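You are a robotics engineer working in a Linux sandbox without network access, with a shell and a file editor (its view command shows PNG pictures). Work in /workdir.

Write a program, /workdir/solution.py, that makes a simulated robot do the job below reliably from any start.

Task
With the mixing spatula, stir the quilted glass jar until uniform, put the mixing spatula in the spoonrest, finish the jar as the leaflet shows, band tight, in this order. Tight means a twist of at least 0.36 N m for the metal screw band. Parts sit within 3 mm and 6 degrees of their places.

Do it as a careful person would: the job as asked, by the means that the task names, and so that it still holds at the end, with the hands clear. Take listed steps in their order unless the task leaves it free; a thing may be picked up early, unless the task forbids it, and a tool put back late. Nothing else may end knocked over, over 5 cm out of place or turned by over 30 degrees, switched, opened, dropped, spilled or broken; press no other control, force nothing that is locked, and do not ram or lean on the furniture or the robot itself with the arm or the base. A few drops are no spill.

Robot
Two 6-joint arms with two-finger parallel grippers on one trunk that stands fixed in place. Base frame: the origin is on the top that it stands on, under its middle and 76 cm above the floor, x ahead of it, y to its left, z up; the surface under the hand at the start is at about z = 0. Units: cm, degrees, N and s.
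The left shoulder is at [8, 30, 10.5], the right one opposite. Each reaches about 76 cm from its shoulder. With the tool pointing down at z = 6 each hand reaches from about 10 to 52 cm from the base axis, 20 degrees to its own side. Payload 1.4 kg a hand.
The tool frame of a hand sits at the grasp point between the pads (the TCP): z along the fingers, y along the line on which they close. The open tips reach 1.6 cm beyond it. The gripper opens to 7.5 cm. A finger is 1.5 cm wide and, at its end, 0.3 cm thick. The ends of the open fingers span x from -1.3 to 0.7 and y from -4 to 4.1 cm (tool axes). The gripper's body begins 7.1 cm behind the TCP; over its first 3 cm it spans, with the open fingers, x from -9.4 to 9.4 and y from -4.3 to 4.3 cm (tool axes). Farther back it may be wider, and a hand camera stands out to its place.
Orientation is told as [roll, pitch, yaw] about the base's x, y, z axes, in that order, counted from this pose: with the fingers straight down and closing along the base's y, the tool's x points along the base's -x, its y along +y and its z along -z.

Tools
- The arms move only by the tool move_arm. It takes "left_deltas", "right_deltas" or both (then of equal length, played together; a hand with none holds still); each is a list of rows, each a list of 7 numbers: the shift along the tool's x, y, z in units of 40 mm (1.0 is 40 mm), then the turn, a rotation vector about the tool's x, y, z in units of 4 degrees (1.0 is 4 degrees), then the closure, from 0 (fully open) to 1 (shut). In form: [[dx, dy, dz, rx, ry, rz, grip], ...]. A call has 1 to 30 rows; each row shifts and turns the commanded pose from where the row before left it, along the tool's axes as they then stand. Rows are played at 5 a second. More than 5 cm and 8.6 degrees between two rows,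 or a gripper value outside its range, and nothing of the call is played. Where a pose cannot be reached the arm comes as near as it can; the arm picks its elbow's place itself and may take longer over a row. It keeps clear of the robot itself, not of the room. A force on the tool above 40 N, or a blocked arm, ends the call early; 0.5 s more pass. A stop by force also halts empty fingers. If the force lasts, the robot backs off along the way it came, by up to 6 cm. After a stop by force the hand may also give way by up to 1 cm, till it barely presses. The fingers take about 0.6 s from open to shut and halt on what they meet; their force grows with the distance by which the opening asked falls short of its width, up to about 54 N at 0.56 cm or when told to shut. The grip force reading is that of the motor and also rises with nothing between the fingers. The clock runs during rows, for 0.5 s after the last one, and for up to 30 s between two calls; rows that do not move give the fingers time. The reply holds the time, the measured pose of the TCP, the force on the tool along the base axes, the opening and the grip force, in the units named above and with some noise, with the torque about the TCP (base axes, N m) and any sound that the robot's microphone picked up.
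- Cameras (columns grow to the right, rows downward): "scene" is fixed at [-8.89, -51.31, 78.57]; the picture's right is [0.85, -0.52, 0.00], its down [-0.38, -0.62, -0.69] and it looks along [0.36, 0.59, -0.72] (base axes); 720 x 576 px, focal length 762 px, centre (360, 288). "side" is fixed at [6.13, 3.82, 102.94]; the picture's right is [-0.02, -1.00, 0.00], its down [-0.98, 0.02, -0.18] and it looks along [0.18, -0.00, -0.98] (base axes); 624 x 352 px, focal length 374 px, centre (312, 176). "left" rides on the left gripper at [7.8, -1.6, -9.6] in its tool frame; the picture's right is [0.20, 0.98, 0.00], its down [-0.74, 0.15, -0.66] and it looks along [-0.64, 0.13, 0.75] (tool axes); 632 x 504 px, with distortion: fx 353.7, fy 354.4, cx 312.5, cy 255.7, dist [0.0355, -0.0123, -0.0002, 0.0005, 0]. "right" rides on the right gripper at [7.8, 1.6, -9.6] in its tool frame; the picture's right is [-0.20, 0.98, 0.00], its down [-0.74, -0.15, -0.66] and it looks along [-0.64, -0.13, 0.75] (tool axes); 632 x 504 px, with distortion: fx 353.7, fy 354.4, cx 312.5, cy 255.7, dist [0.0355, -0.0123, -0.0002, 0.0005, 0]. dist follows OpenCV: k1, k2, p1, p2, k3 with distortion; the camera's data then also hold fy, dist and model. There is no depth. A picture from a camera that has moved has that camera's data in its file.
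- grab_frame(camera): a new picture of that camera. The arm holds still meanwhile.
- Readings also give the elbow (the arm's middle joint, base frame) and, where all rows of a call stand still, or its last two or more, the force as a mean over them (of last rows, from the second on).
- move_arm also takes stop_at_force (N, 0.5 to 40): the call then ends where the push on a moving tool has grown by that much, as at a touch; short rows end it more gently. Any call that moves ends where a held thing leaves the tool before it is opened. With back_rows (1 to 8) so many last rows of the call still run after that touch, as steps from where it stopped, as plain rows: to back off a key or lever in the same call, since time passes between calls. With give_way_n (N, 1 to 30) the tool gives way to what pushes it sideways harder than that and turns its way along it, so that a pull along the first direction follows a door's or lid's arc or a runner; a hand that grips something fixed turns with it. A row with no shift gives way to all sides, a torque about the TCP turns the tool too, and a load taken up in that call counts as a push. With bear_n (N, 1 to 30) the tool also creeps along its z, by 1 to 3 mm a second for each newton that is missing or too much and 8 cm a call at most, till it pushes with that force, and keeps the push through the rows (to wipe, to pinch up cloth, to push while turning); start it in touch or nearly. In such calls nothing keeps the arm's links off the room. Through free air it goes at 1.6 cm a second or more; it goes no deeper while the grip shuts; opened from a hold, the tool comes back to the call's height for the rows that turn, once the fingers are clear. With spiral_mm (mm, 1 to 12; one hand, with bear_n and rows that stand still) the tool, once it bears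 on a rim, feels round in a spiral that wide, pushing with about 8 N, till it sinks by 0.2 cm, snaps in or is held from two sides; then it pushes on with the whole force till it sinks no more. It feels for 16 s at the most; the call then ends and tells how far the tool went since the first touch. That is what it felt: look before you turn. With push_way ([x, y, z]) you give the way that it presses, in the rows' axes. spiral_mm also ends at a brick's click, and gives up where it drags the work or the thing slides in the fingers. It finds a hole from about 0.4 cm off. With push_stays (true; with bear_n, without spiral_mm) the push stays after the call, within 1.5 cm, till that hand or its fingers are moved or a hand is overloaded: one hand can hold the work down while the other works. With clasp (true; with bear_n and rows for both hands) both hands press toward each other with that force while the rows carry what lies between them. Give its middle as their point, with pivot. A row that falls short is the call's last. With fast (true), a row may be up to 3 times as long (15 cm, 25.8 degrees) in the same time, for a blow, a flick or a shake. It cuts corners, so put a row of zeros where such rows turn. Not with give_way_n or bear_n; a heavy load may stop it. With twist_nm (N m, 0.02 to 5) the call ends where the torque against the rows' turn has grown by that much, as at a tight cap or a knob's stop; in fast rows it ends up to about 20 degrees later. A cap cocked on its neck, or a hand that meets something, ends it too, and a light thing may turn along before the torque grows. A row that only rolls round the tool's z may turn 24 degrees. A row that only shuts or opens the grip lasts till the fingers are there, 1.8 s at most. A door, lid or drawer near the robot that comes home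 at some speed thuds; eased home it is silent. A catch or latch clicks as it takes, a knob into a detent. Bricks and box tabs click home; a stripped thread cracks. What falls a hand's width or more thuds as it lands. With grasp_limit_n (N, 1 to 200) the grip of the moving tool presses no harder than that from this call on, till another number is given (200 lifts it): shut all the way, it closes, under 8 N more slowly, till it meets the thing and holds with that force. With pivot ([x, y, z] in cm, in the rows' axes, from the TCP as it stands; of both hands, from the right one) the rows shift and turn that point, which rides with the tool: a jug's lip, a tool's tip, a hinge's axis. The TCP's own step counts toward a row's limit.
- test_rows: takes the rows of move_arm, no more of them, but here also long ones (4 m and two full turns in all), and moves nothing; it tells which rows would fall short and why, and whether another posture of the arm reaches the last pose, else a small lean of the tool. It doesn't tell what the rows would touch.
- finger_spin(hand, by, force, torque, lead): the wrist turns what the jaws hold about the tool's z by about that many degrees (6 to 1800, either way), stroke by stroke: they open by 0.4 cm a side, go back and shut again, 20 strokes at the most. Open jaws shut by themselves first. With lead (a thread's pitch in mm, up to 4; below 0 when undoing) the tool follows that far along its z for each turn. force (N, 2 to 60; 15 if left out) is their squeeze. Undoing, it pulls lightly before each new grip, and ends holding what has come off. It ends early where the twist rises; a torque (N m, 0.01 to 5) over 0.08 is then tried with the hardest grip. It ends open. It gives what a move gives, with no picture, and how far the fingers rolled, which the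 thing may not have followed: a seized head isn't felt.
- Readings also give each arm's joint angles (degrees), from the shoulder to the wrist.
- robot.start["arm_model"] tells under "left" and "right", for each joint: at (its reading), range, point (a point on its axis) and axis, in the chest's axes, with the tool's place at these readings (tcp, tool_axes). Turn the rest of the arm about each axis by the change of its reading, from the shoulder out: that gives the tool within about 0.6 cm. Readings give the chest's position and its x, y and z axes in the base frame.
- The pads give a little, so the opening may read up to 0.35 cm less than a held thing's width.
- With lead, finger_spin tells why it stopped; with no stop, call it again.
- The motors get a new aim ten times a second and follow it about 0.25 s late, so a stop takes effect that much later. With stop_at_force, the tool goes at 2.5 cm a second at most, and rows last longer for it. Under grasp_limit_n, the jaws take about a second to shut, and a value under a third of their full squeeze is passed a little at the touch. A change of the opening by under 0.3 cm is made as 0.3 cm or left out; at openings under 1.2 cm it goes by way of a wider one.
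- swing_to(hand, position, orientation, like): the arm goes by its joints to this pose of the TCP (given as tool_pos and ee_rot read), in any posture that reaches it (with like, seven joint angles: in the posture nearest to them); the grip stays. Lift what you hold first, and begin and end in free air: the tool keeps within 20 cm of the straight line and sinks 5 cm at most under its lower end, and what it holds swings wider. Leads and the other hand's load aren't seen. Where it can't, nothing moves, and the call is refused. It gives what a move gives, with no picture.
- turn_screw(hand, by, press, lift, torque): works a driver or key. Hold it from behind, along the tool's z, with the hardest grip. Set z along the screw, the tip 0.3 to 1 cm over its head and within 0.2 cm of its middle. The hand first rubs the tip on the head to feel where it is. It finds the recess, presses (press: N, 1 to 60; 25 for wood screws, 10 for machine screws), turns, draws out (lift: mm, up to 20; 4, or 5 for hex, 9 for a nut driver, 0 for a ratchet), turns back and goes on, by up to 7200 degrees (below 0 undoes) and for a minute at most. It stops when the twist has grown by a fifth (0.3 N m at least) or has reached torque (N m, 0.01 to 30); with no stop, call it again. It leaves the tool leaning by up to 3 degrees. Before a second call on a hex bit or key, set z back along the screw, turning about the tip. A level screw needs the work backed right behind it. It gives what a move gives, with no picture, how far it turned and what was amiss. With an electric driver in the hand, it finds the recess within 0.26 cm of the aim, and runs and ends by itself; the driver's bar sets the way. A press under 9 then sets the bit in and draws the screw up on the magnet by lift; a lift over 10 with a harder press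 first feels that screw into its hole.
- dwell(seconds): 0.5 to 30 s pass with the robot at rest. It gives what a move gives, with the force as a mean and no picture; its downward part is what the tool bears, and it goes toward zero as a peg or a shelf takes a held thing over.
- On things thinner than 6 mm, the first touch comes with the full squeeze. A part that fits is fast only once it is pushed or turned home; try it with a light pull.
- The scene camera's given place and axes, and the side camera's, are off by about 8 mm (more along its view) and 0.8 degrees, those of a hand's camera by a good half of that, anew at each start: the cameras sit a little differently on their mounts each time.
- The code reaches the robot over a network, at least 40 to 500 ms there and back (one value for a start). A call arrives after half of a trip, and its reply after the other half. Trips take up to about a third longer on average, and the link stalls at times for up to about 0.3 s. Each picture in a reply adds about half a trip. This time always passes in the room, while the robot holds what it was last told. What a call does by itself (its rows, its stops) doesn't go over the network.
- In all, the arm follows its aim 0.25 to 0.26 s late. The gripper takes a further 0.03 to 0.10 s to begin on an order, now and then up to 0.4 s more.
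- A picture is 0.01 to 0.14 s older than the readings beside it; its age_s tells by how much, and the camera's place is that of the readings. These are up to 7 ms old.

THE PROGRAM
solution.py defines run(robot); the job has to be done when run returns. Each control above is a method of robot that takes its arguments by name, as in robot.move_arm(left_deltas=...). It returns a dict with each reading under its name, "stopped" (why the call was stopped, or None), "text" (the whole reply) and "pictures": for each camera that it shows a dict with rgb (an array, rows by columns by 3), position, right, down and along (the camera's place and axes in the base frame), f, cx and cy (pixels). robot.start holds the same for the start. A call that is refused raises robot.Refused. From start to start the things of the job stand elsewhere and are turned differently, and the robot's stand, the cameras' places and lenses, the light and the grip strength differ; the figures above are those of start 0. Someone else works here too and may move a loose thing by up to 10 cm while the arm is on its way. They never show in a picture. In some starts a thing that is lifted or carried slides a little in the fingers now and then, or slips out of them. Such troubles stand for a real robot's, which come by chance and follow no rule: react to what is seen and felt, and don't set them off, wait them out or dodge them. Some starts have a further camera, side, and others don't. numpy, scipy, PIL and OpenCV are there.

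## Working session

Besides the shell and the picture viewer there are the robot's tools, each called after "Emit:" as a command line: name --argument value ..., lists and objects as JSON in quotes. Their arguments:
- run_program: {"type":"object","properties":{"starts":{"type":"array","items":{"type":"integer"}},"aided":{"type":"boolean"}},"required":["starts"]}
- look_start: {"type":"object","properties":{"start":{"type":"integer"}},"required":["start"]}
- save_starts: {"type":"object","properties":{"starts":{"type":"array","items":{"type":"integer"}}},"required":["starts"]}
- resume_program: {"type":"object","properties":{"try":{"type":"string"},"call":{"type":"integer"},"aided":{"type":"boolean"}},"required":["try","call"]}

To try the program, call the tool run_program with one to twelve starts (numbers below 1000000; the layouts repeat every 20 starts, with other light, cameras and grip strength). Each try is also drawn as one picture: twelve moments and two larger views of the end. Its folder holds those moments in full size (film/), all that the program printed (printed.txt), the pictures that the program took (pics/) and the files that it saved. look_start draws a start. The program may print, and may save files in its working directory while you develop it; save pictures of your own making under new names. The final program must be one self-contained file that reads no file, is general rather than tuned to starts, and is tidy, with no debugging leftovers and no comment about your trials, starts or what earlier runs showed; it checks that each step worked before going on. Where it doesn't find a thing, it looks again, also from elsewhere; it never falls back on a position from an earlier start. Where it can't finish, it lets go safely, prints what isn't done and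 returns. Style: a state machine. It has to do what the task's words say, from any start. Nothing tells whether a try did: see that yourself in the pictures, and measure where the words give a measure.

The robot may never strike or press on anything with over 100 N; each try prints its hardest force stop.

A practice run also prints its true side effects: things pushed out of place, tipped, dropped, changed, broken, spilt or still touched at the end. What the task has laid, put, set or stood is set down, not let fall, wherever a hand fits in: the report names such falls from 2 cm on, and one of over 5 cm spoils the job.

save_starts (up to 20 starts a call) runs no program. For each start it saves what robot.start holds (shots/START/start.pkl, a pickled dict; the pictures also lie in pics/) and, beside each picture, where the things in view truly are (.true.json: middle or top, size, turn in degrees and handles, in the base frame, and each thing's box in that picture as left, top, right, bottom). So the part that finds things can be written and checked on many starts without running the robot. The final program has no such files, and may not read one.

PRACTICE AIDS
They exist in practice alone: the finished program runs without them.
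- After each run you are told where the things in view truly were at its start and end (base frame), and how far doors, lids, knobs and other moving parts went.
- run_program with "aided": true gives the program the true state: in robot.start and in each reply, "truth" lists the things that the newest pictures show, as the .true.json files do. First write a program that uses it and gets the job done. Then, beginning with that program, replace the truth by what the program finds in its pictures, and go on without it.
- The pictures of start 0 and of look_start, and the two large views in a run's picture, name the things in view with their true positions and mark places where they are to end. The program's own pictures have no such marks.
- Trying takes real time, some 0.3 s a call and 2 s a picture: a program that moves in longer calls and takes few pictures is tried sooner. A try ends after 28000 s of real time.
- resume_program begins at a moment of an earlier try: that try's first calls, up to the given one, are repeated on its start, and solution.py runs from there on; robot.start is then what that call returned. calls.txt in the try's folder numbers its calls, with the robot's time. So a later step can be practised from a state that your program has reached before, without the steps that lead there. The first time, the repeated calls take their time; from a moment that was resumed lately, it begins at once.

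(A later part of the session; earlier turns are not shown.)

View /workdir/tmp/scenes0.png

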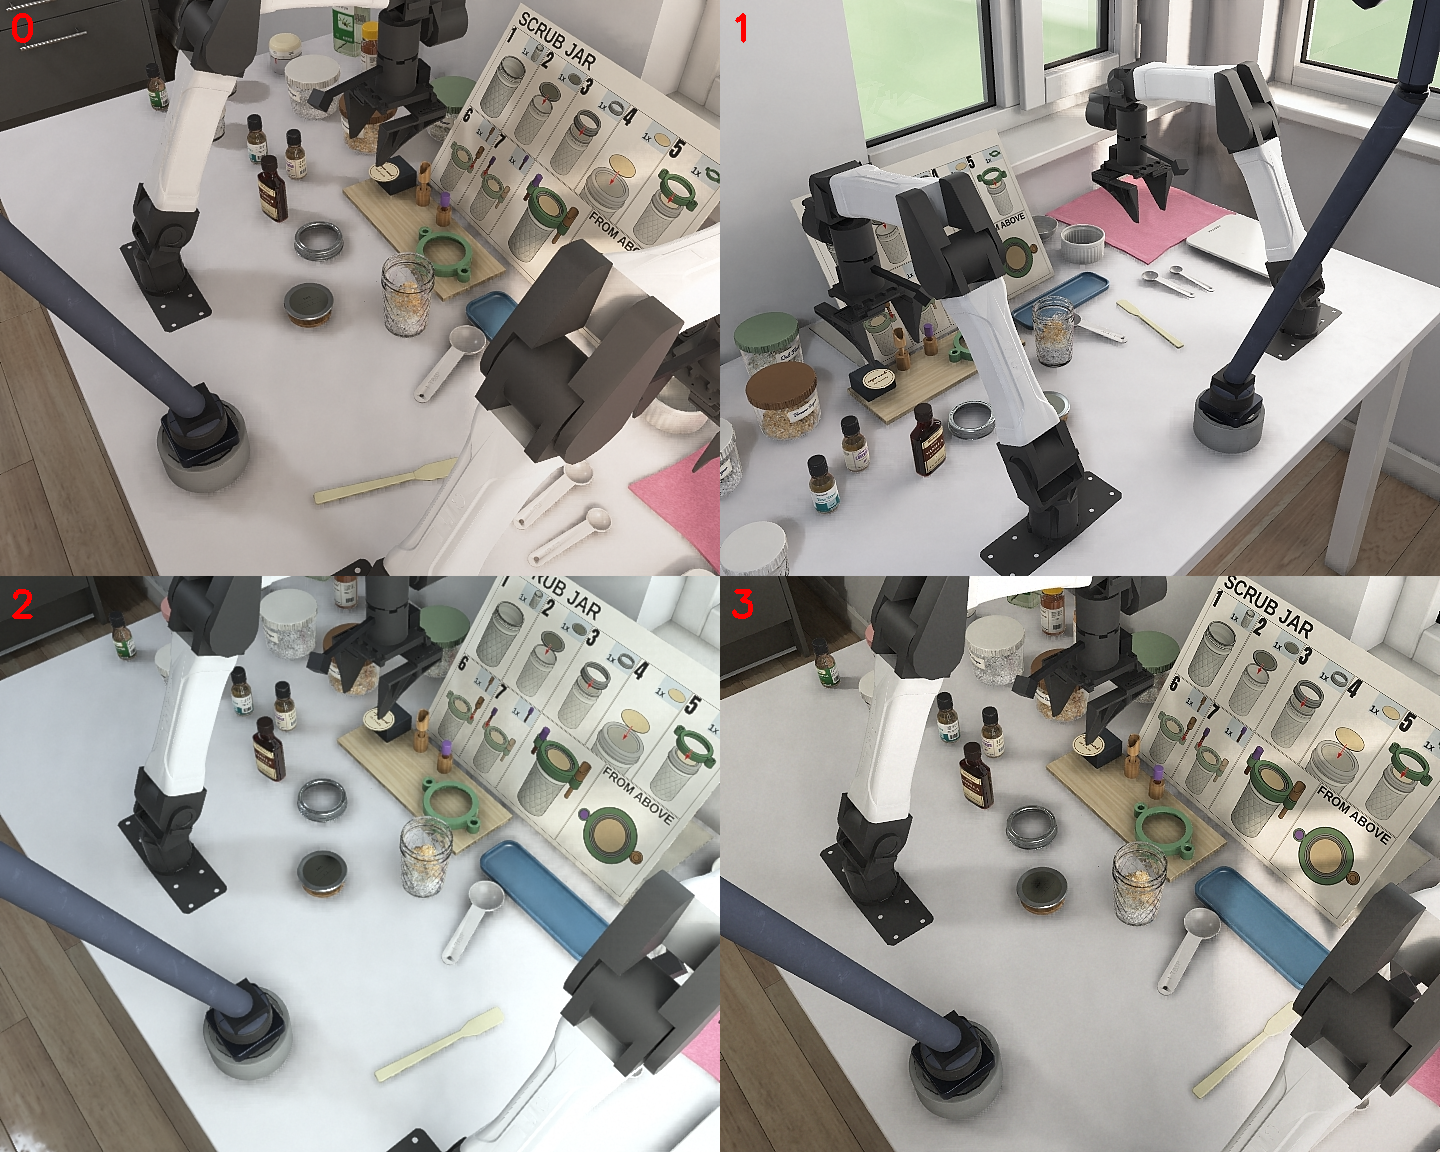

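View /workdir/tmp/scenes1.png

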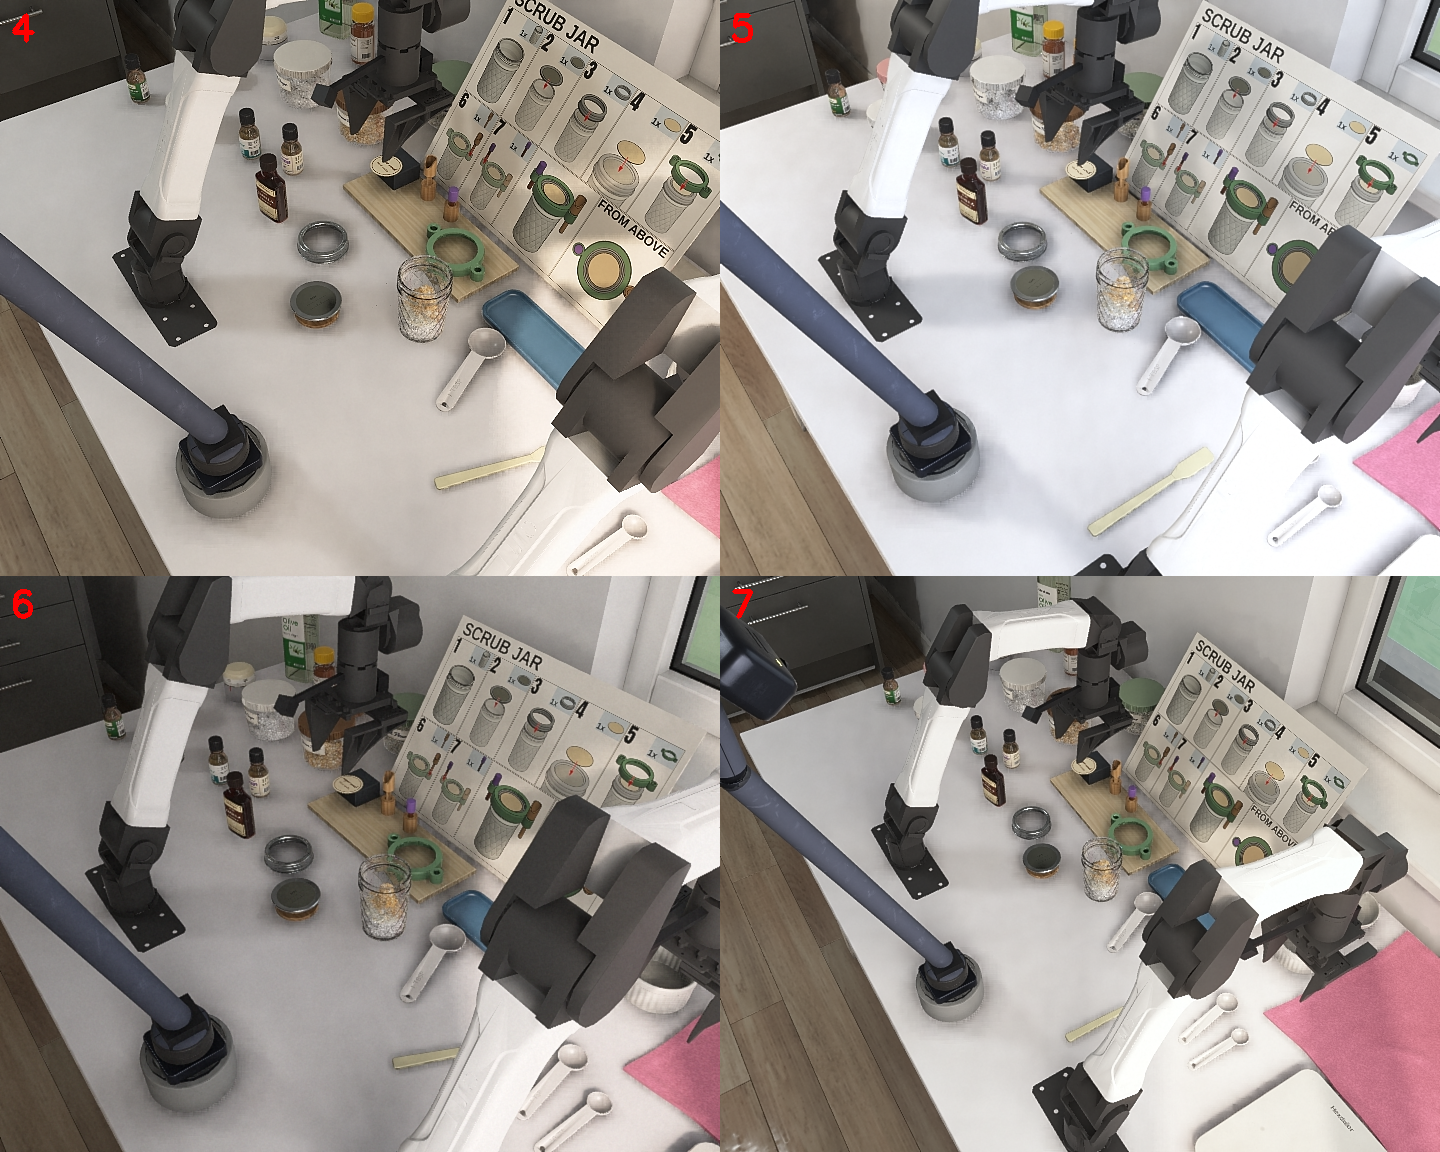

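View /workdir/tmp/scenes2.png

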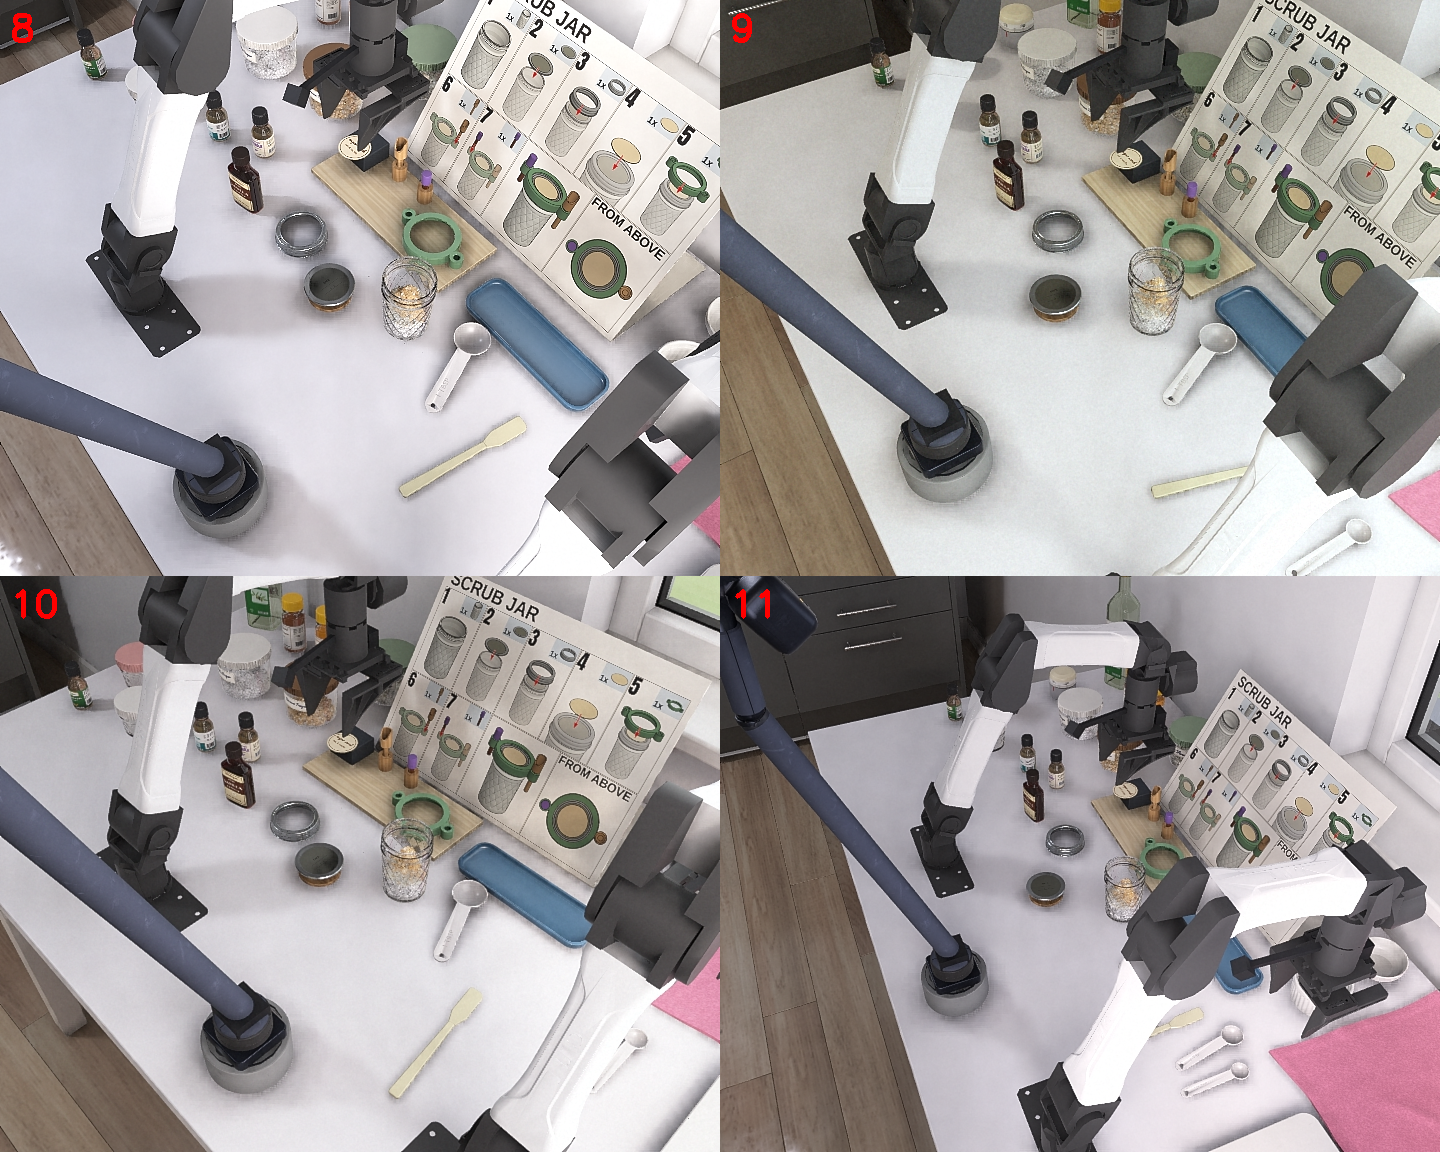

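View /workdir/tmp/scenes3.png

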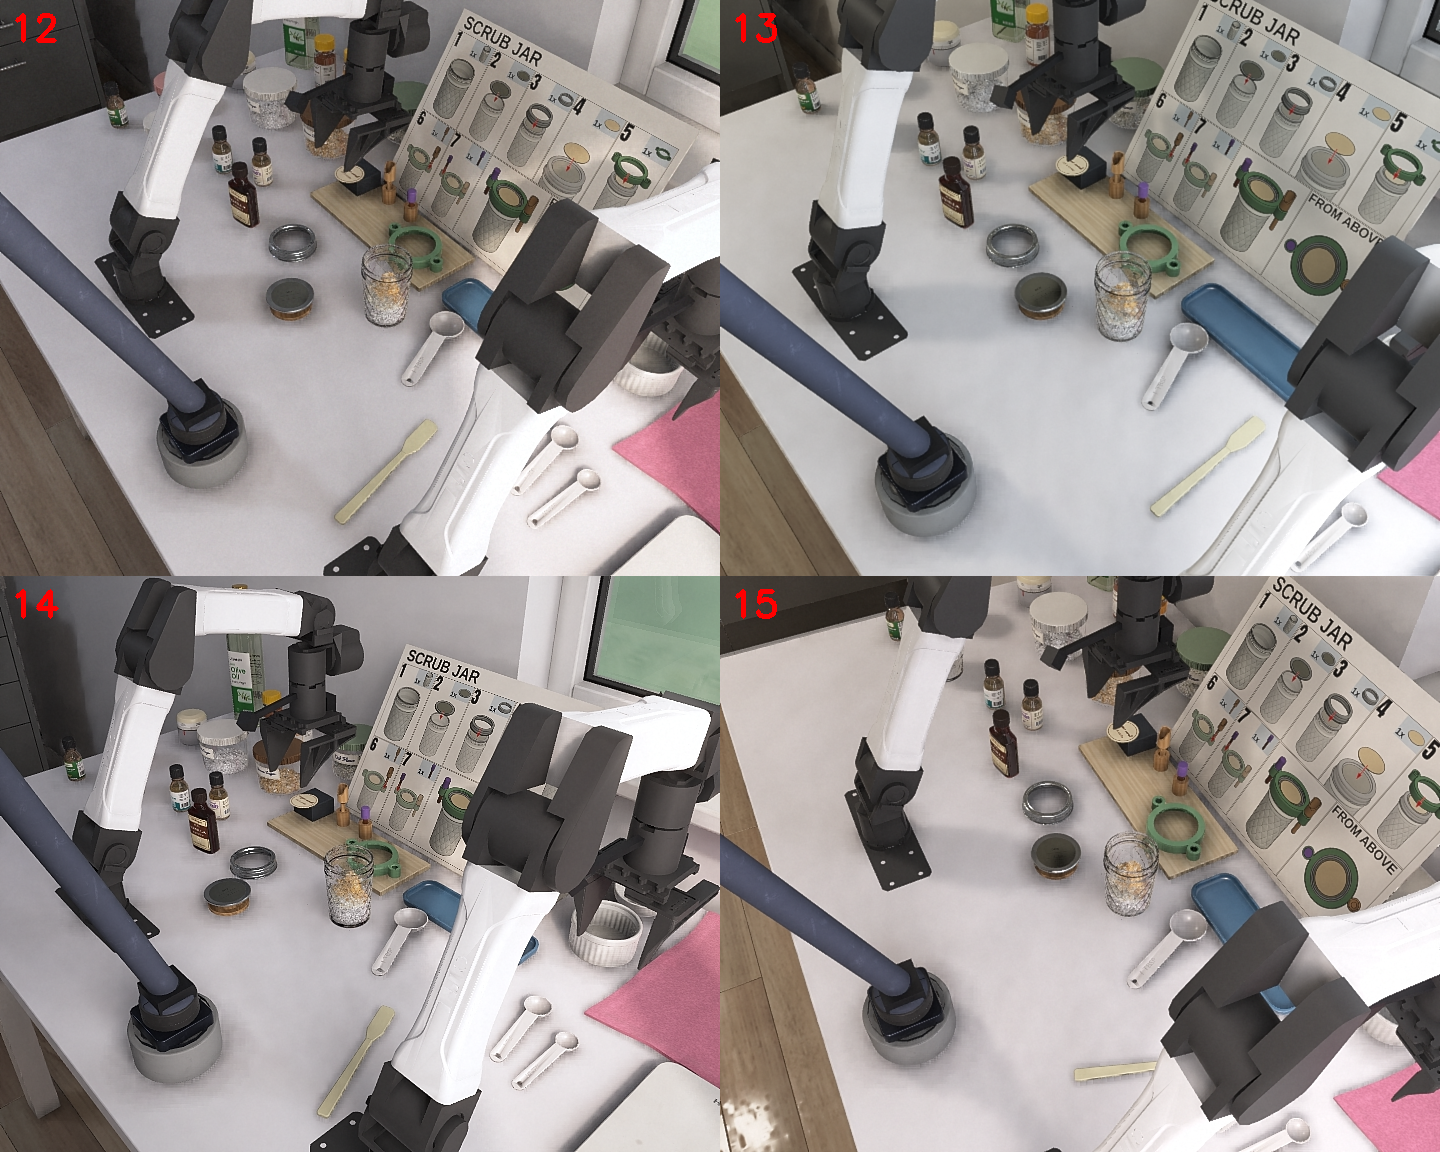

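View /workdir/tmp/scenes4.png

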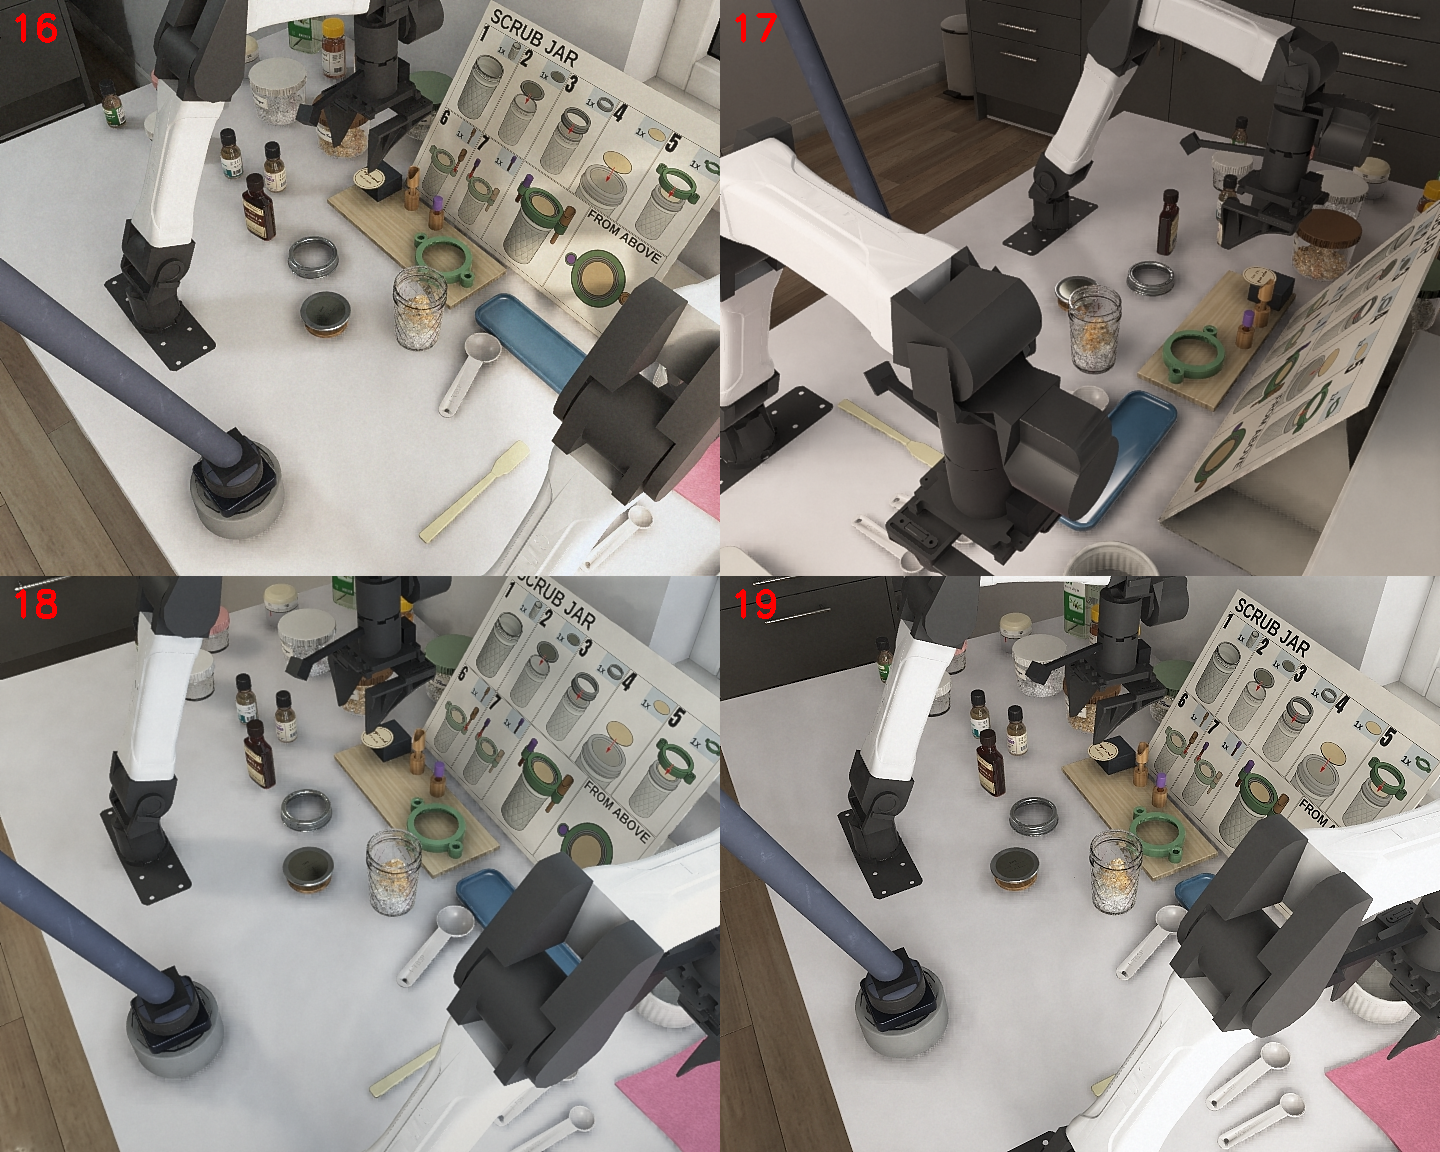

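```bash
cd /workdir && cat > truth.py <<'E'
import json,glob
def truth(s):
    T={}
    for f in glob.glob(f'shots/{s}/pics/*.true.json'):
        for t in json.load(open(f))['things']:
            T[t['name']]=t
    return T
if __name__=='__main__':
    names=['mixing spatula','quilted glass jar','spoonrest inside','flat metal lid','metal screw band','jar finishing board','round scrub label','jar collar','small wooden scoop','essential oil vial']
    for n in names:
        print(n)
        for s in range(20):
            t=truth(s).get(n)
            if t: print('  ',s,t.get('centre',t.get('top')),t['size'],t['yaw'],t.get('foot_top_z'))
            else: print('  ',s,None)
    print(set(n for s in range(20) for n in truth(s)))
E
python3 truth.py
```

```text
mixing spatula
   0 [16.3, -14.1, 0.3] [17.5, 2.1, 0.5] -16.0 [0.0, 0.5]
   1 [25.9, -13.3, 0.3] [17.5, 2.1, 0.5] -12.0 [0.0, 0.5]
   2 [17.6, -14.3, 0.3] [17.5, 2.1, 0.5] -10.0 [0.0, 0.5]
   3 [28.2, -18.2, 0.3] [17.5, 2.1, 0.5] 1.0 [0.0, 0.5]
   4 [27.0, -16.6, 0.3] [17.5, 2.1, 0.5] -18.0 [0.0, 0.5]
   5 [17.8, -17.6, 0.3] [17.5, 2.1, 0.5] -2.0 [0.0, 0.5]
   6 [26.5, -16.3, 0.3] [17.5, 2.1, 0.5] -25.0 [0.0, 0.5]
   7 [19.8, -16.6, 0.3] [17.5, 2.1, 0.5] -2.0 [0.0, 0.5]
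   8 [24.7, -13.4, 0.3] [17.5, 2.1, 0.5] -8.0 [0.0, 0.5]
   9 [25.7, -17.6, 0.3] [17.5, 2.1, 0.5] -17.0 [0.0, 0.5]
   10 [16.6, -14.0, 0.3] [17.5, 2.1, 0.5] 7.0 [0.0, 0.5]
   11 [24.7, -19.0, 0.3] [17.5, 2.1, 0.5] 3.0 [0.0, 0.5]
   12 [15.8, -14.9, 0.3] [17.5, 2.1, 0.5] 12.0 [0.0, 0.5]
   13 [25.8, -16.3, 0.3] [17.5, 2.1, 0.5] 2.0 [0.0, 0.5]
   14 [14.2, -15.1, 0.3] [17.5, 2.1, 0.5] 22.0 [0.0, 0.5]
   15 [22.6, -16.6, 0.3] [17.5, 2.1, 0.5] -19.0 [0.0, 0.5]
   16 [21.4, -16.1, 0.3] [17.5, 2.1, 0.5] 4.0 [0.0, 0.5]
   17 [18.4, -19.3, 0.3] [17.5, 2.1, 0.5] 0.0 [0.0, 0.5]
   18 [24.2, -15.8, 0.3] [17.5, 2.1, 0.5] 6.0 [0.0, 0.5]
   19 [23.8, -18.1, 0.3] [17.5, 2.1, 0.5] 2.0 [0.0, 0.5]
quilted glass jar
   0 [31.1, 5.1, 5.1] [6.6, 6.6, 10.1] -90.0 [0.0, 10.1]
   1 [31.1, 5.1, 5.1] [6.6, 6.6, 10.1] -90.0 [0.0, 10.1]
   2 [31.1, 5.1, 5.1] [6.6, 6.6, 10.1] -90.0 [0.0, 10.1]
   3 [31.1, 5.1, 5.1] [6.6, 6.6, 10.1] -90.0 [0.0, 10.1]
   4 [31.1, 5.1, 5.1] [6.6, 6.6, 10.1] -90.0 [0.0, 10.1]
   5 [31.1, 5.1, 5.1] [6.6, 6.6, 10.1] -90.0 [0.0, 10.1]
   6 [31.1, 5.1, 5.1] [6.6, 6.6, 10.1] -90.0 [0.0, 10.1]
   7 [31.1, 5.1, 5.1] [6.6, 6.6, 10.1] -90.0 [0.0, 10.1]
   8 [31.1, 5.1, 5.1] [6.6, 6.6, 10.1] -90.0 [0.0, 10.1]
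   9 [31.1, 5.1, 5.1] [6.6, 6.6, 10.1] -90.0 [0.0, 10.1]
   10 [31.1, 5.1, 5.1] [6.6, 6.6, 10.1] -90.0 [0.0, 10.1]
   11 [31.1, 5.1, 5.1] [6.6, 6.6, 10.1] -90.0 [0.0, 10.1]
   12 [31.1, 5.1, 5.1] [6.6, 6.6, 10.1] -90.0 [0.0, 10.1]
   13 [31.1, 5.1, 5.1] [6.6, 6.6, 10.1] -90.0 [0.0, 10.1]
   14 [31.1, 5.1, 5.1] [6.6, 6.6, 10.1] -90.0 [0.0, 10.1]
   15 [31.1, 5.1, 5.1] [6.6, 6.6, 10.1] -90.0 [0.0, 10.1]
   16 [31.1, 5.1, 5.1] [6.6, 6.6, 10.1] -90.0 [0.0, 10.1]
   17 [31.1, 5.1, 5.1] [6.6, 6.6, 10.1] -90.0 [0.0, 10.1]
   18 [31.1, 5.1, 5.1] [6.6, 6.6, 10.1] -90.0 [0.0, 10.1]
   19 [31.1, 5.1, 5.1] [6.6, 6.6, 10.1] -90.0 [0.0, 10.1]
spoonrest inside
   0 [42.0, -7.5, 0.4] [20.0, 6.0] -90.0 None
   1 [42.0, -7.5, 0.4] [20.0, 6.0] -90.0 None
   2 [42.0, -7.5, 0.4] [20.0, 6.0] -90.0 None
   3 [42.0, -7.5, 0.4] [20.0, 6.0] -90.0 None
   4 [42.0, -7.5, 0.4] [20.0, 6.0] -90.0 None
   5 [42.0, -7.5, 0.4] [20.0, 6.0] -90.0 None
   6 [42.0, -7.5, 0.4] [20.0, 6.0] -90.0 None
   7 [42.0, -7.5, 0.4] [20.0, 6.0] -90.0 None
   8 [42.0, -7.5, 0.4] [20.0, 6.0] -90.0 None
   9 [42.0, -7.5, 0.4] [20.0, 6.0] -90.0 None
   10 [42.0, -7.5, 0.4] [20.0, 6.0] -90.0 None
   11 [42.0, -7.5, 0.4] [20.0, 6.0] -90.0 None
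   12 [42.0, -7.5, 0.4] [20.0, 6.0] -90.0 None
   13 [42.0, -7.5, 0.4] [20.0, 6.0] -90.0 None
   14 [42.0, -7.5, 0.4] [20.0, 6.0] -90.0 None
   15 [42.0, -7.5, 0.4] [20.0, 6.0] -90.0 None
   16 [42.0, -7.5, 0.4] [20.0, 6.0] -90.0 None
   17 [42.0, -7.5, 0.4] [20.0, 6.0] -90.0 None
   18 [42.0, -7.5, 0.4] [20.0, 6.0] -90.0 None
   19 [42.0, -7.5, 0.4] [20.0, 6.0] -90.0 None
flat metal lid
   0 [21.0, 13.7, 2.1] [6.8, 6.8, 0.2] -93.0 [2.0, 2.2]
   1 [21.4, 16.1, 2.1] [6.8, 6.8, 0.2] -90.0 [2.0, 2.2]
   2 [20.5, 13.7, 2.1] [6.8, 6.8, 0.2] -82.0 [2.0, 2.2]
   3 [22.7, 14.5, 2.1] [6.8, 6.8, 0.2] -71.0 [2.0, 2.2]
   4 [21.3, 15.0, 2.1] [6.8, 6.8, 0.2] -87.0 [2.0, 2.2]
   5 [24.4, 15.5, 2.1] [6.8, 6.8, 0.2] -77.0 [2.0, 2.2]
   6 [23.9, 15.5, 2.1] [6.8, 6.8, 0.2] -83.0 [2.0, 2.2]
   7 [25.3, 15.3, 2.1] [6.8, 6.8, 0.2] -90.0 [2.0, 2.2]
   8 [26.0, 14.8, 2.1] [6.8, 6.8, 0.2] -86.0 [2.0, 2.2]
   9 [21.8, 13.7, 2.1] [6.8, 6.8, 0.2] -98.0 [2.0, 2.2]
   10 [24.9, 15.5, 2.1] [6.8, 6.8, 0.2] -89.0 [2.0, 2.2]
   11 [20.4, 13.9, 2.1] [6.8, 6.8, 0.2] -101.0 [2.0, 2.2]
   12 [21.3, 14.4, 2.1] [6.8, 6.8, 0.2] -111.0 [2.0, 2.2]
   13 [25.6, 14.4, 2.1] [6.8, 6.8, 0.2] -93.0 [2.0, 2.2]
   14 [20.1, 19.4, 2.1] [6.8, 6.8, 0.2] -91.0 [2.0, 2.2]
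   15 [25.3, 14.9, 2.1] [6.8, 6.8, 0.2] -106.0 [2.0, 2.2]
   16 [23.2, 14.7, 2.1] [6.8, 6.8, 0.2] -66.0 [2.0, 2.2]
   17 [22.0, 14.5, 2.1] [6.8, 6.8, 0.2] -95.0 [2.0, 2.2]
   18 [23.6, 14.2, 2.1] [6.8, 6.8, 0.2] -82.0 [2.0, 2.2]
   19 [21.3, 15.6, 2.1] [6.8, 6.8, 0.2] -88.0 [2.0, 2.2]
metal screw band
   0 [28.5, 24.9, 0.8] [7.3, 7.3, 1.6] -60.0 [0.0, 1.6]
   1 [28.5, 24.9, 0.8] [7.3, 7.3, 1.6] -60.0 [0.0, 1.6]
   2 [28.5, 24.9, 0.8] [7.3, 7.3, 1.6] -60.0 [0.0, 1.6]
   3 [28.5, 24.9, 0.8] [7.3, 7.3, 1.6] -60.0 [0.0, 1.6]
   4 [28.5, 24.9, 0.8] [7.3, 7.3, 1.6] -60.0 [0.0, 1.6]
   5 [28.5, 24.9, 0.8] [7.3, 7.3, 1.6] -60.0 [0.0, 1.6]
   6 [28.5, 24.9, 0.8] [7.3, 7.3, 1.6] -60.0 [0.0, 1.6]
   7 [28.5, 24.9, 0.8] [7.3, 7.3, 1.6] -60.0 [0.0, 1.6]
   8 [28.5, 24.9, 0.8] [7.3, 7.3, 1.6] -60.0 [0.0, 1.6]
   9 [28.5, 24.9, 0.8] [7.3, 7.3, 1.6] -60.0 [0.0, 1.6]
   10 [28.5, 24.9, 0.8] [7.3, 7.3, 1.6] -60.0 [0.0, 1.6]
   11 [28.5, 24.9, 0.8] [7.3, 7.3, 1.6] -60.0 [0.0, 1.6]
   12 [28.5, 24.9, 0.8] [7.3, 7.3, 1.6] -60.0 [0.0, 1.6]
   13 [28.5, 24.9, 0.8] [7.3, 7.3, 1.6] -60.0 [0.0, 1.6]
   14 [28.5, 24.9, 0.8] [7.3, 7.3, 1.6] -60.0 [0.0, 1.6]
   15 [28.5, 24.9, 0.8] [7.3, 7.3, 1.6] -60.0 [0.0, 1.6]
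   16 [28.5, 24.9, 0.8] [7.3, 7.3, 1.6] -60.0 [0.0, 1.6]
   17 [28.5, 24.9, 0.8] [7.3, 7.3, 1.6] -60.0 [0.0, 1.6]
   18 [28.5, 24.9, 0.8] [7.3, 7.3, 1.6] -60.0 [0.0, 1.6]
   19 [28.5, 24.9, 0.8] [7.3, 7.3, 1.6] -60.0 [0.0, 1.6]
jar finishing board
   0 [43.0, 19.5, 2.0] [28.0, 11.0, 3.9] -90.0 [0.0, 3.9]
   1 [42.7, 20.0, 2.0] [28.0, 11.0, 3.9] -91.0 [0.0, 3.9]
   2 [43.0, 19.5, 2.0] [28.0, 11.0, 3.9] -90.0 [0.0, 3.9]
   3 [43.0, 19.5, 2.0] [28.0, 11.0, 3.9] -90.0 [0.0, 3.9]
   4 [43.0, 19.5, 2.0] [28.0, 11.0, 3.9] -90.0 [0.0, 3.9]
   5 [43.0, 19.5, 2.0] [28.0, 11.0, 3.9] -90.0 [0.0, 3.9]
   6 [43.0, 19.5, 2.0] [28.0, 11.0, 3.9] -90.0 [0.0, 3.9]
   7 [42.6, 19.0, 2.0] [28.0, 11.0, 3.9] -91.0 [0.0, 3.9]
   8 [42.5, 20.0, 2.0] [28.0, 11.0, 3.9] -88.0 [0.0, 3.9]
   9 [42.8, 19.1, 2.0] [28.0, 11.0, 3.9] -90.0 [0.0, 3.9]
   10 [43.0, 19.5, 2.0] [28.0, 11.0, 3.9] -90.0 [0.0, 3.9]
   11 [43.0, 19.5, 2.0] [28.0, 11.0, 3.9] -90.0 [0.0, 3.9]
   12 [43.0, 19.5, 2.0] [28.0, 11.0, 3.9] -90.0 [0.0, 3.9]
   13 [43.0, 19.5, 2.0] [28.0, 11.0, 3.9] -90.0 [0.0, 3.9]
   14 [43.0, 19.5, 2.0] [28.0, 11.0, 3.9] -90.0 [0.0, 3.9]
   15 [43.0, 19.5, 2.0] [28.0, 11.0, 3.9] -90.0 [0.0, 3.9]
   16 [43.0, 19.5, 2.0] [28.0, 11.0, 3.9] -90.0 [0.0, 3.9]
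   17 [43.0, 19.5, 2.0] [28.0, 11.0, 3.9] -90.0 [0.0, 3.9]
   18 [43.0, 19.5, 2.0] [28.0, 11.0, 3.9] -90.0 [0.0, 3.9]
   19 [43.0, 19.5, 2.0] [28.0, 11.0, 3.9] -90.0 [0.0, 3.9]
round scrub label
   0 [43.4, 30.4, 3.9] [4.8, 4.8, 0.0] -90.0 [3.9, 4.0]
   1 [43.2, 30.9, 3.9] [4.8, 4.8, 0.0] -91.0 [3.9, 4.0]
   2 [43.4, 30.4, 3.9] [4.8, 4.8, 0.0] -90.0 [3.9, 4.0]
   3 [43.4, 30.4, 3.9] [4.8, 4.8, 0.0] -90.0 [3.9, 4.0]
   4 [43.4, 30.4, 3.9] [4.8, 4.8, 0.0] -90.0 [3.9, 4.0]
   5 [43.4, 30.4, 3.9] [4.8, 4.8, 0.0] -90.0 [3.9, 4.0]
   6 [43.4, 30.4, 3.9] [4.8, 4.8, 0.0] -90.0 [3.9, 4.0]
   7 [43.1, 29.9, 3.9] [4.8, 4.8, 0.0] -91.0 [3.9, 4.0]
   8 [42.6, 30.9, 3.9] [4.8, 4.8, 0.0] -88.0 [3.9, 4.0]
   9 [43.2, 30.0, 3.9] [4.8, 4.8, 0.0] -90.0 [3.9, 4.0]
   10 [43.4, 30.4, 3.9] [4.8, 4.8, 0.0] -90.0 [3.9, 4.0]
   11 [43.4, 30.4, 3.9] [4.8, 4.8, 0.0] -90.0 [3.9, 4.0]
   12 [43.4, 30.4, 3.9] [4.8, 4.8, 0.0] -90.0 [3.9, 4.0]
   13 [43.4, 30.4, 3.9] [4.8, 4.8, 0.0] -90.0 [3.9, 4.0]
   14 [43.4, 30.4, 3.9] [4.8, 4.8, 0.0] -90.0 [3.9, 4.0]
   15 [43.4, 30.4, 3.9] [4.8, 4.8, 0.0] -90.0 [3.9, 4.0]
   16 [43.4, 30.4, 3.9] [4.8, 4.8, 0.0] -90.0 [3.9, 4.0]
   17 [43.4, 30.4, 3.9] [4.8, 4.8, 0.0] -90.0 [3.9, 4.0]
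   18 [43.4, 30.4, 3.9] [4.8, 4.8, 0.0] -90.0 [3.9, 4.0]
   19 [43.4, 30.4, 3.9] [4.8, 4.8, 0.0] -90.0 [3.9, 4.0]
jar collar
   0 [42.2, 12.1, 1.7] [11.6, 8.1, 1.5] -90.0 [0.9, 2.4]
   1 [41.8, 12.6, 1.7] [11.6, 8.1, 1.5] -91.0 [0.9, 2.4]
   2 [42.2, 12.1, 1.7] [11.6, 8.1, 1.5] -90.0 [0.9, 2.4]
   3 [42.2, 12.1, 1.7] [11.6, 8.1, 1.5] -90.0 [0.9, 2.4]
   4 [42.2, 12.1, 1.7] [11.6, 8.1, 1.5] -90.0 [0.9, 2.4]
   5 [42.2, 12.1, 1.7] [11.6, 8.1, 1.5] -90.0 [0.9, 2.4]
   6 [42.2, 12.1, 1.7] [11.6, 8.1, 1.5] -90.0 [0.9, 2.4]
   7 [41.7, 11.6, 1.7] [11.6, 8.1, 1.5] -91.0 [0.9, 2.4]
   8 [41.9, 12.6, 1.7] [11.6, 8.1, 1.5] -88.0 [0.9, 2.4]
   9 [42.0, 11.7, 1.7] [11.6, 8.1, 1.5] -90.0 [0.9, 2.4]
   10 [42.2, 12.1, 1.7] [11.6, 8.1, 1.5] -90.0 [0.9, 2.4]
   11 [42.2, 12.1, 1.7] [11.6, 8.1, 1.5] -90.0 [0.9, 2.4]
   12 [42.2, 12.1, 1.7] [11.6, 8.1, 1.5] -90.0 [0.9, 2.4]
   13 [42.2, 12.1, 1.7] [11.6, 8.1, 1.5] -90.0 [0.9, 2.4]
   14 [42.2, 12.1, 1.7] [11.6, 8.1, 1.5] -90.0 [0.9, 2.4]
   15 [42.2, 12.1, 1.7] [11.6, 8.1, 1.5] -90.0 [0.9, 2.4]
   16 [42.2, 12.1, 1.7] [11.6, 8.1, 1.5] -90.0 [0.9, 2.4]
   17 [42.2, 12.1, 1.7] [11.6, 8.1, 1.5] -90.0 [0.9, 2.4]
   18 [42.2, 12.1, 1.7] [11.6, 8.1, 1.5] -90.0 [0.9, 2.4]
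   19 [42.2, 12.1, 1.7] [11.6, 8.1, 1.5] -90.0 [0.9, 2.4]
small wooden scoop
   0 [46.6, 24.0, 4.5] [1.8, 1.8, 7.2] -90.0 [0.9, 8.1]
   1 [46.4, 24.5, 4.5] [1.8, 1.8, 7.2] -91.0 [0.9, 8.1]
   2 [46.6, 24.0, 4.5] [1.8, 1.8, 7.2] -90.0 [0.9, 8.1]
   3 [46.6, 24.0, 4.5] [1.8, 1.8, 7.2] -90.0 [0.9, 8.1]
   4 [46.6, 24.0, 4.5] [1.8, 1.8, 7.2] -90.0 [0.9, 8.1]
   5 [46.6, 24.0, 4.5] [1.8, 1.8, 7.2] -90.0 [0.9, 8.1]
   6 [46.6, 24.0, 4.5] [1.8, 1.8, 7.2] -90.0 [0.9, 8.1]
   7 [46.2, 23.4, 4.5] [1.8, 1.8, 7.2] -91.0 [0.9, 8.1]
   8 [46.0, 24.6, 4.5] [1.8, 1.8, 7.2] -88.0 [0.9, 8.1]
   9 [46.4, 23.6, 4.5] [1.8, 1.8, 7.2] -90.0 [0.9, 8.1]
   10 [46.6, 24.0, 4.5] [1.8, 1.8, 7.2] -90.0 [0.9, 8.1]
   11 [46.6, 24.0, 4.5] [1.8, 1.8, 7.2] -90.0 [0.9, 8.1]
   12 [46.6, 24.0, 4.5] [1.8, 1.8, 7.2] -90.0 [0.9, 8.1]
   13 [46.6, 24.0, 4.5] [1.8, 1.8, 7.2] -90.0 [0.9, 8.1]
   14 [46.6, 24.0, 4.5] [1.8, 1.8, 7.2] -90.0 [0.9, 8.1]
   15 [46.6, 24.0, 4.5] [1.8, 1.8, 7.2] -90.0 [0.9, 8.1]
   16 [46.6, 24.0, 4.5] [1.8, 1.8, 7.2] -90.0 [0.9, 8.1]
   17 [46.6, 24.0, 4.5] [1.8, 1.8, 7.2] -90.0 [0.9, 8.1]
   18 [46.6, 24.0, 4.5] [1.8, 1.8, 7.2] -90.0 [0.9, 8.1]
   19 [46.6, 24.0, 4.5] [1.8, 1.8, 7.2] -90.0 [0.9, 8.1]
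essential oil vial
   0 [46.6, 18.5, 3.6] [1.4, 1.4, 5.4] -90.0 [0.9, 6.3]
   1 [46.3, 19.0, 3.6] [1.4, 1.4, 5.4] -91.0 [0.9, 6.3]
   2 [46.6, 18.5, 3.6] [1.4, 1.4, 5.4] -90.0 [0.9, 6.3]
   3 [46.6, 18.5, 3.6] [1.4, 1.4, 5.4] -90.0 [0.9, 6.3]
   4 [46.6, 18.5, 3.6] [1.4, 1.4, 5.4] -90.0 [0.9, 6.3]
   5 [46.6, 18.5, 3.6] [1.4, 1.4, 5.4] -90.0 [0.9, 6.3]
   6 [46.6, 18.5, 3.6] [1.4, 1.4, 5.4] -90.0 [0.9, 6.3]
   7 [46.2, 17.9, 3.6] [1.4, 1.4, 5.4] -91.0 [0.9, 6.3]
   8 [46.1, 19.1, 3.6] [1.4, 1.4, 5.4] -88.0 [0.9, 6.3]
   9 [46.4, 18.1, 3.6] [1.4, 1.4, 5.4] -90.0 [0.9, 6.3]
   10 [46.6, 18.5, 3.6] [1.4, 1.4, 5.4] -90.0 [0.9, 6.3]
   11 [46.6, 18.5, 3.6] [1.4, 1.4, 5.4] -90.0 [0.9, 6.3]
   12 [46.6, 18.5, 3.6] [1.4, 1.4, 5.4] -90.0 [0.9, 6.3]
   13 [46.6, 18.5, 3.6] [1.4, 1.4, 5.4] -90.0 [0.9, 6.3]
   14 [46.6, 18.5, 3.6] [1.4, 1.4, 5.4] -90.0 [0.9, 6.3]
   15 [46.6, 18.5, 3.6] [1.4, 1.4, 5.4] -90.0 [0.9, 6.3]
   16 [46.6, 18.5, 3.6] [1.4, 1.4, 5.4] -90.0 [0.9, 6.3]
   17 [46.6, 18.5, 3.6] [1.4, 1.4, 5.4] -90.0 [0.9, 6.3]
   18 [46.6, 18.5, 3.6] [1.4, 1.4, 5.4] -90.0 [0.9, 6.3]
   19 [46.6, 18.5, 3.6] [1.4, 1.4, 5.4] -90.0 [0.9, 6.3]
{'jar collar', 'small measuring spoon', 'vanilla cap', 'spoonrest inside', 'round scrub label', 'essential oil vial', 'lavender oil bottle', 'quilted glass jar', 'jar finishing board', 'lid', 'medium measuring spoon', 'small wooden scoop', 'mixing spatula', 'metal screw band', 'flat metal lid', 'vanilla extract bottle'}
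```

```bash
cd /workdir && python3 -c "
import pickle,cv2,numpy as np
d=pickle.load(open('shots/8/start.pkl','rb'))
im=d['pictures']['scene']['rgb'][:,:,::-1]
cv2.imwrite('tmp/a.png',cv2.resize(im[0:350,260:720],None,fx=3,fy=3,interpolation=cv2.INTER_CUBIC))
for s in range(20):
    d=pickle.load(open(f'shots/{s}/start.pkl','rb'))
    p=d['pictures']['side']; print(s,p['position'],p['along'],p['f'])
"
```

```text
0 [  6.13   3.82 102.94] [ 0.18   -0.0041 -0.9837] 374.4
1 [  9.54   9.34 101.92] [ 0.1447 -0.0428 -0.9885] 404.9
2 [ 18.43  14.11 103.13] [ 0.0457 -0.1807 -0.9825] 472.5
3 [ -8.44  12.37 132.81] [ 0.2623 -0.0768 -0.9619] 483.6
4 [  9.57   9.92 101.57] [ 0.1406 -0.0596 -0.9883] 403.5
5 [-15.68  -5.11 133.14] [ 0.2997  0.0285 -0.9536] 483.6
6 [  9.71   7.22 101.02] [ 0.154  -0.05   -0.9868] 415.8
7 [-8.7  -5.36 96.5 ] [ 0.3424  0.089  -0.9353] 386.9
8 [ -6.55   9.4  132.8 ] [ 0.2637 -0.0512 -0.9632] 483.6
9 [ 5.1  15.83 99.62] [ 0.1954 -0.1454 -0.9699] 432.9
10 [  1.55  13.97 101.37] [ 0.2279 -0.1448 -0.9628] 457.8
11 [-8.31  3.01 97.23] [ 0.3466 -0.0235 -0.9377] 442.0
12 [-19.86  -8.04 132.4 ] [ 0.3264  0.0464 -0.9441] 483.6
13 [ 9.36 17.93 98.72] [ 0.1802 -0.18   -0.967 ] 446.4
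14 [  6.28 -19.97 100.85] [ 0.1442  0.2541 -0.9564] 394.2
15 [-22.5  -10.17 127.82] [ 0.3751  0.1106 -0.9204] 483.6
16 [-18.18   3.06 130.89] [ 0.3439 -0.0183 -0.9388] 483.6
17 [  6.09   0.99 102.23] [ 0.1642 -0.0145 -0.9863] 400.1
18 [-14.65  10.95 130.31] [ 0.3229 -0.0631 -0.9443] 483.6
19 [  3.07   2.62 100.94] [ 0.2156 -0.013  -0.9764] 434.6
```

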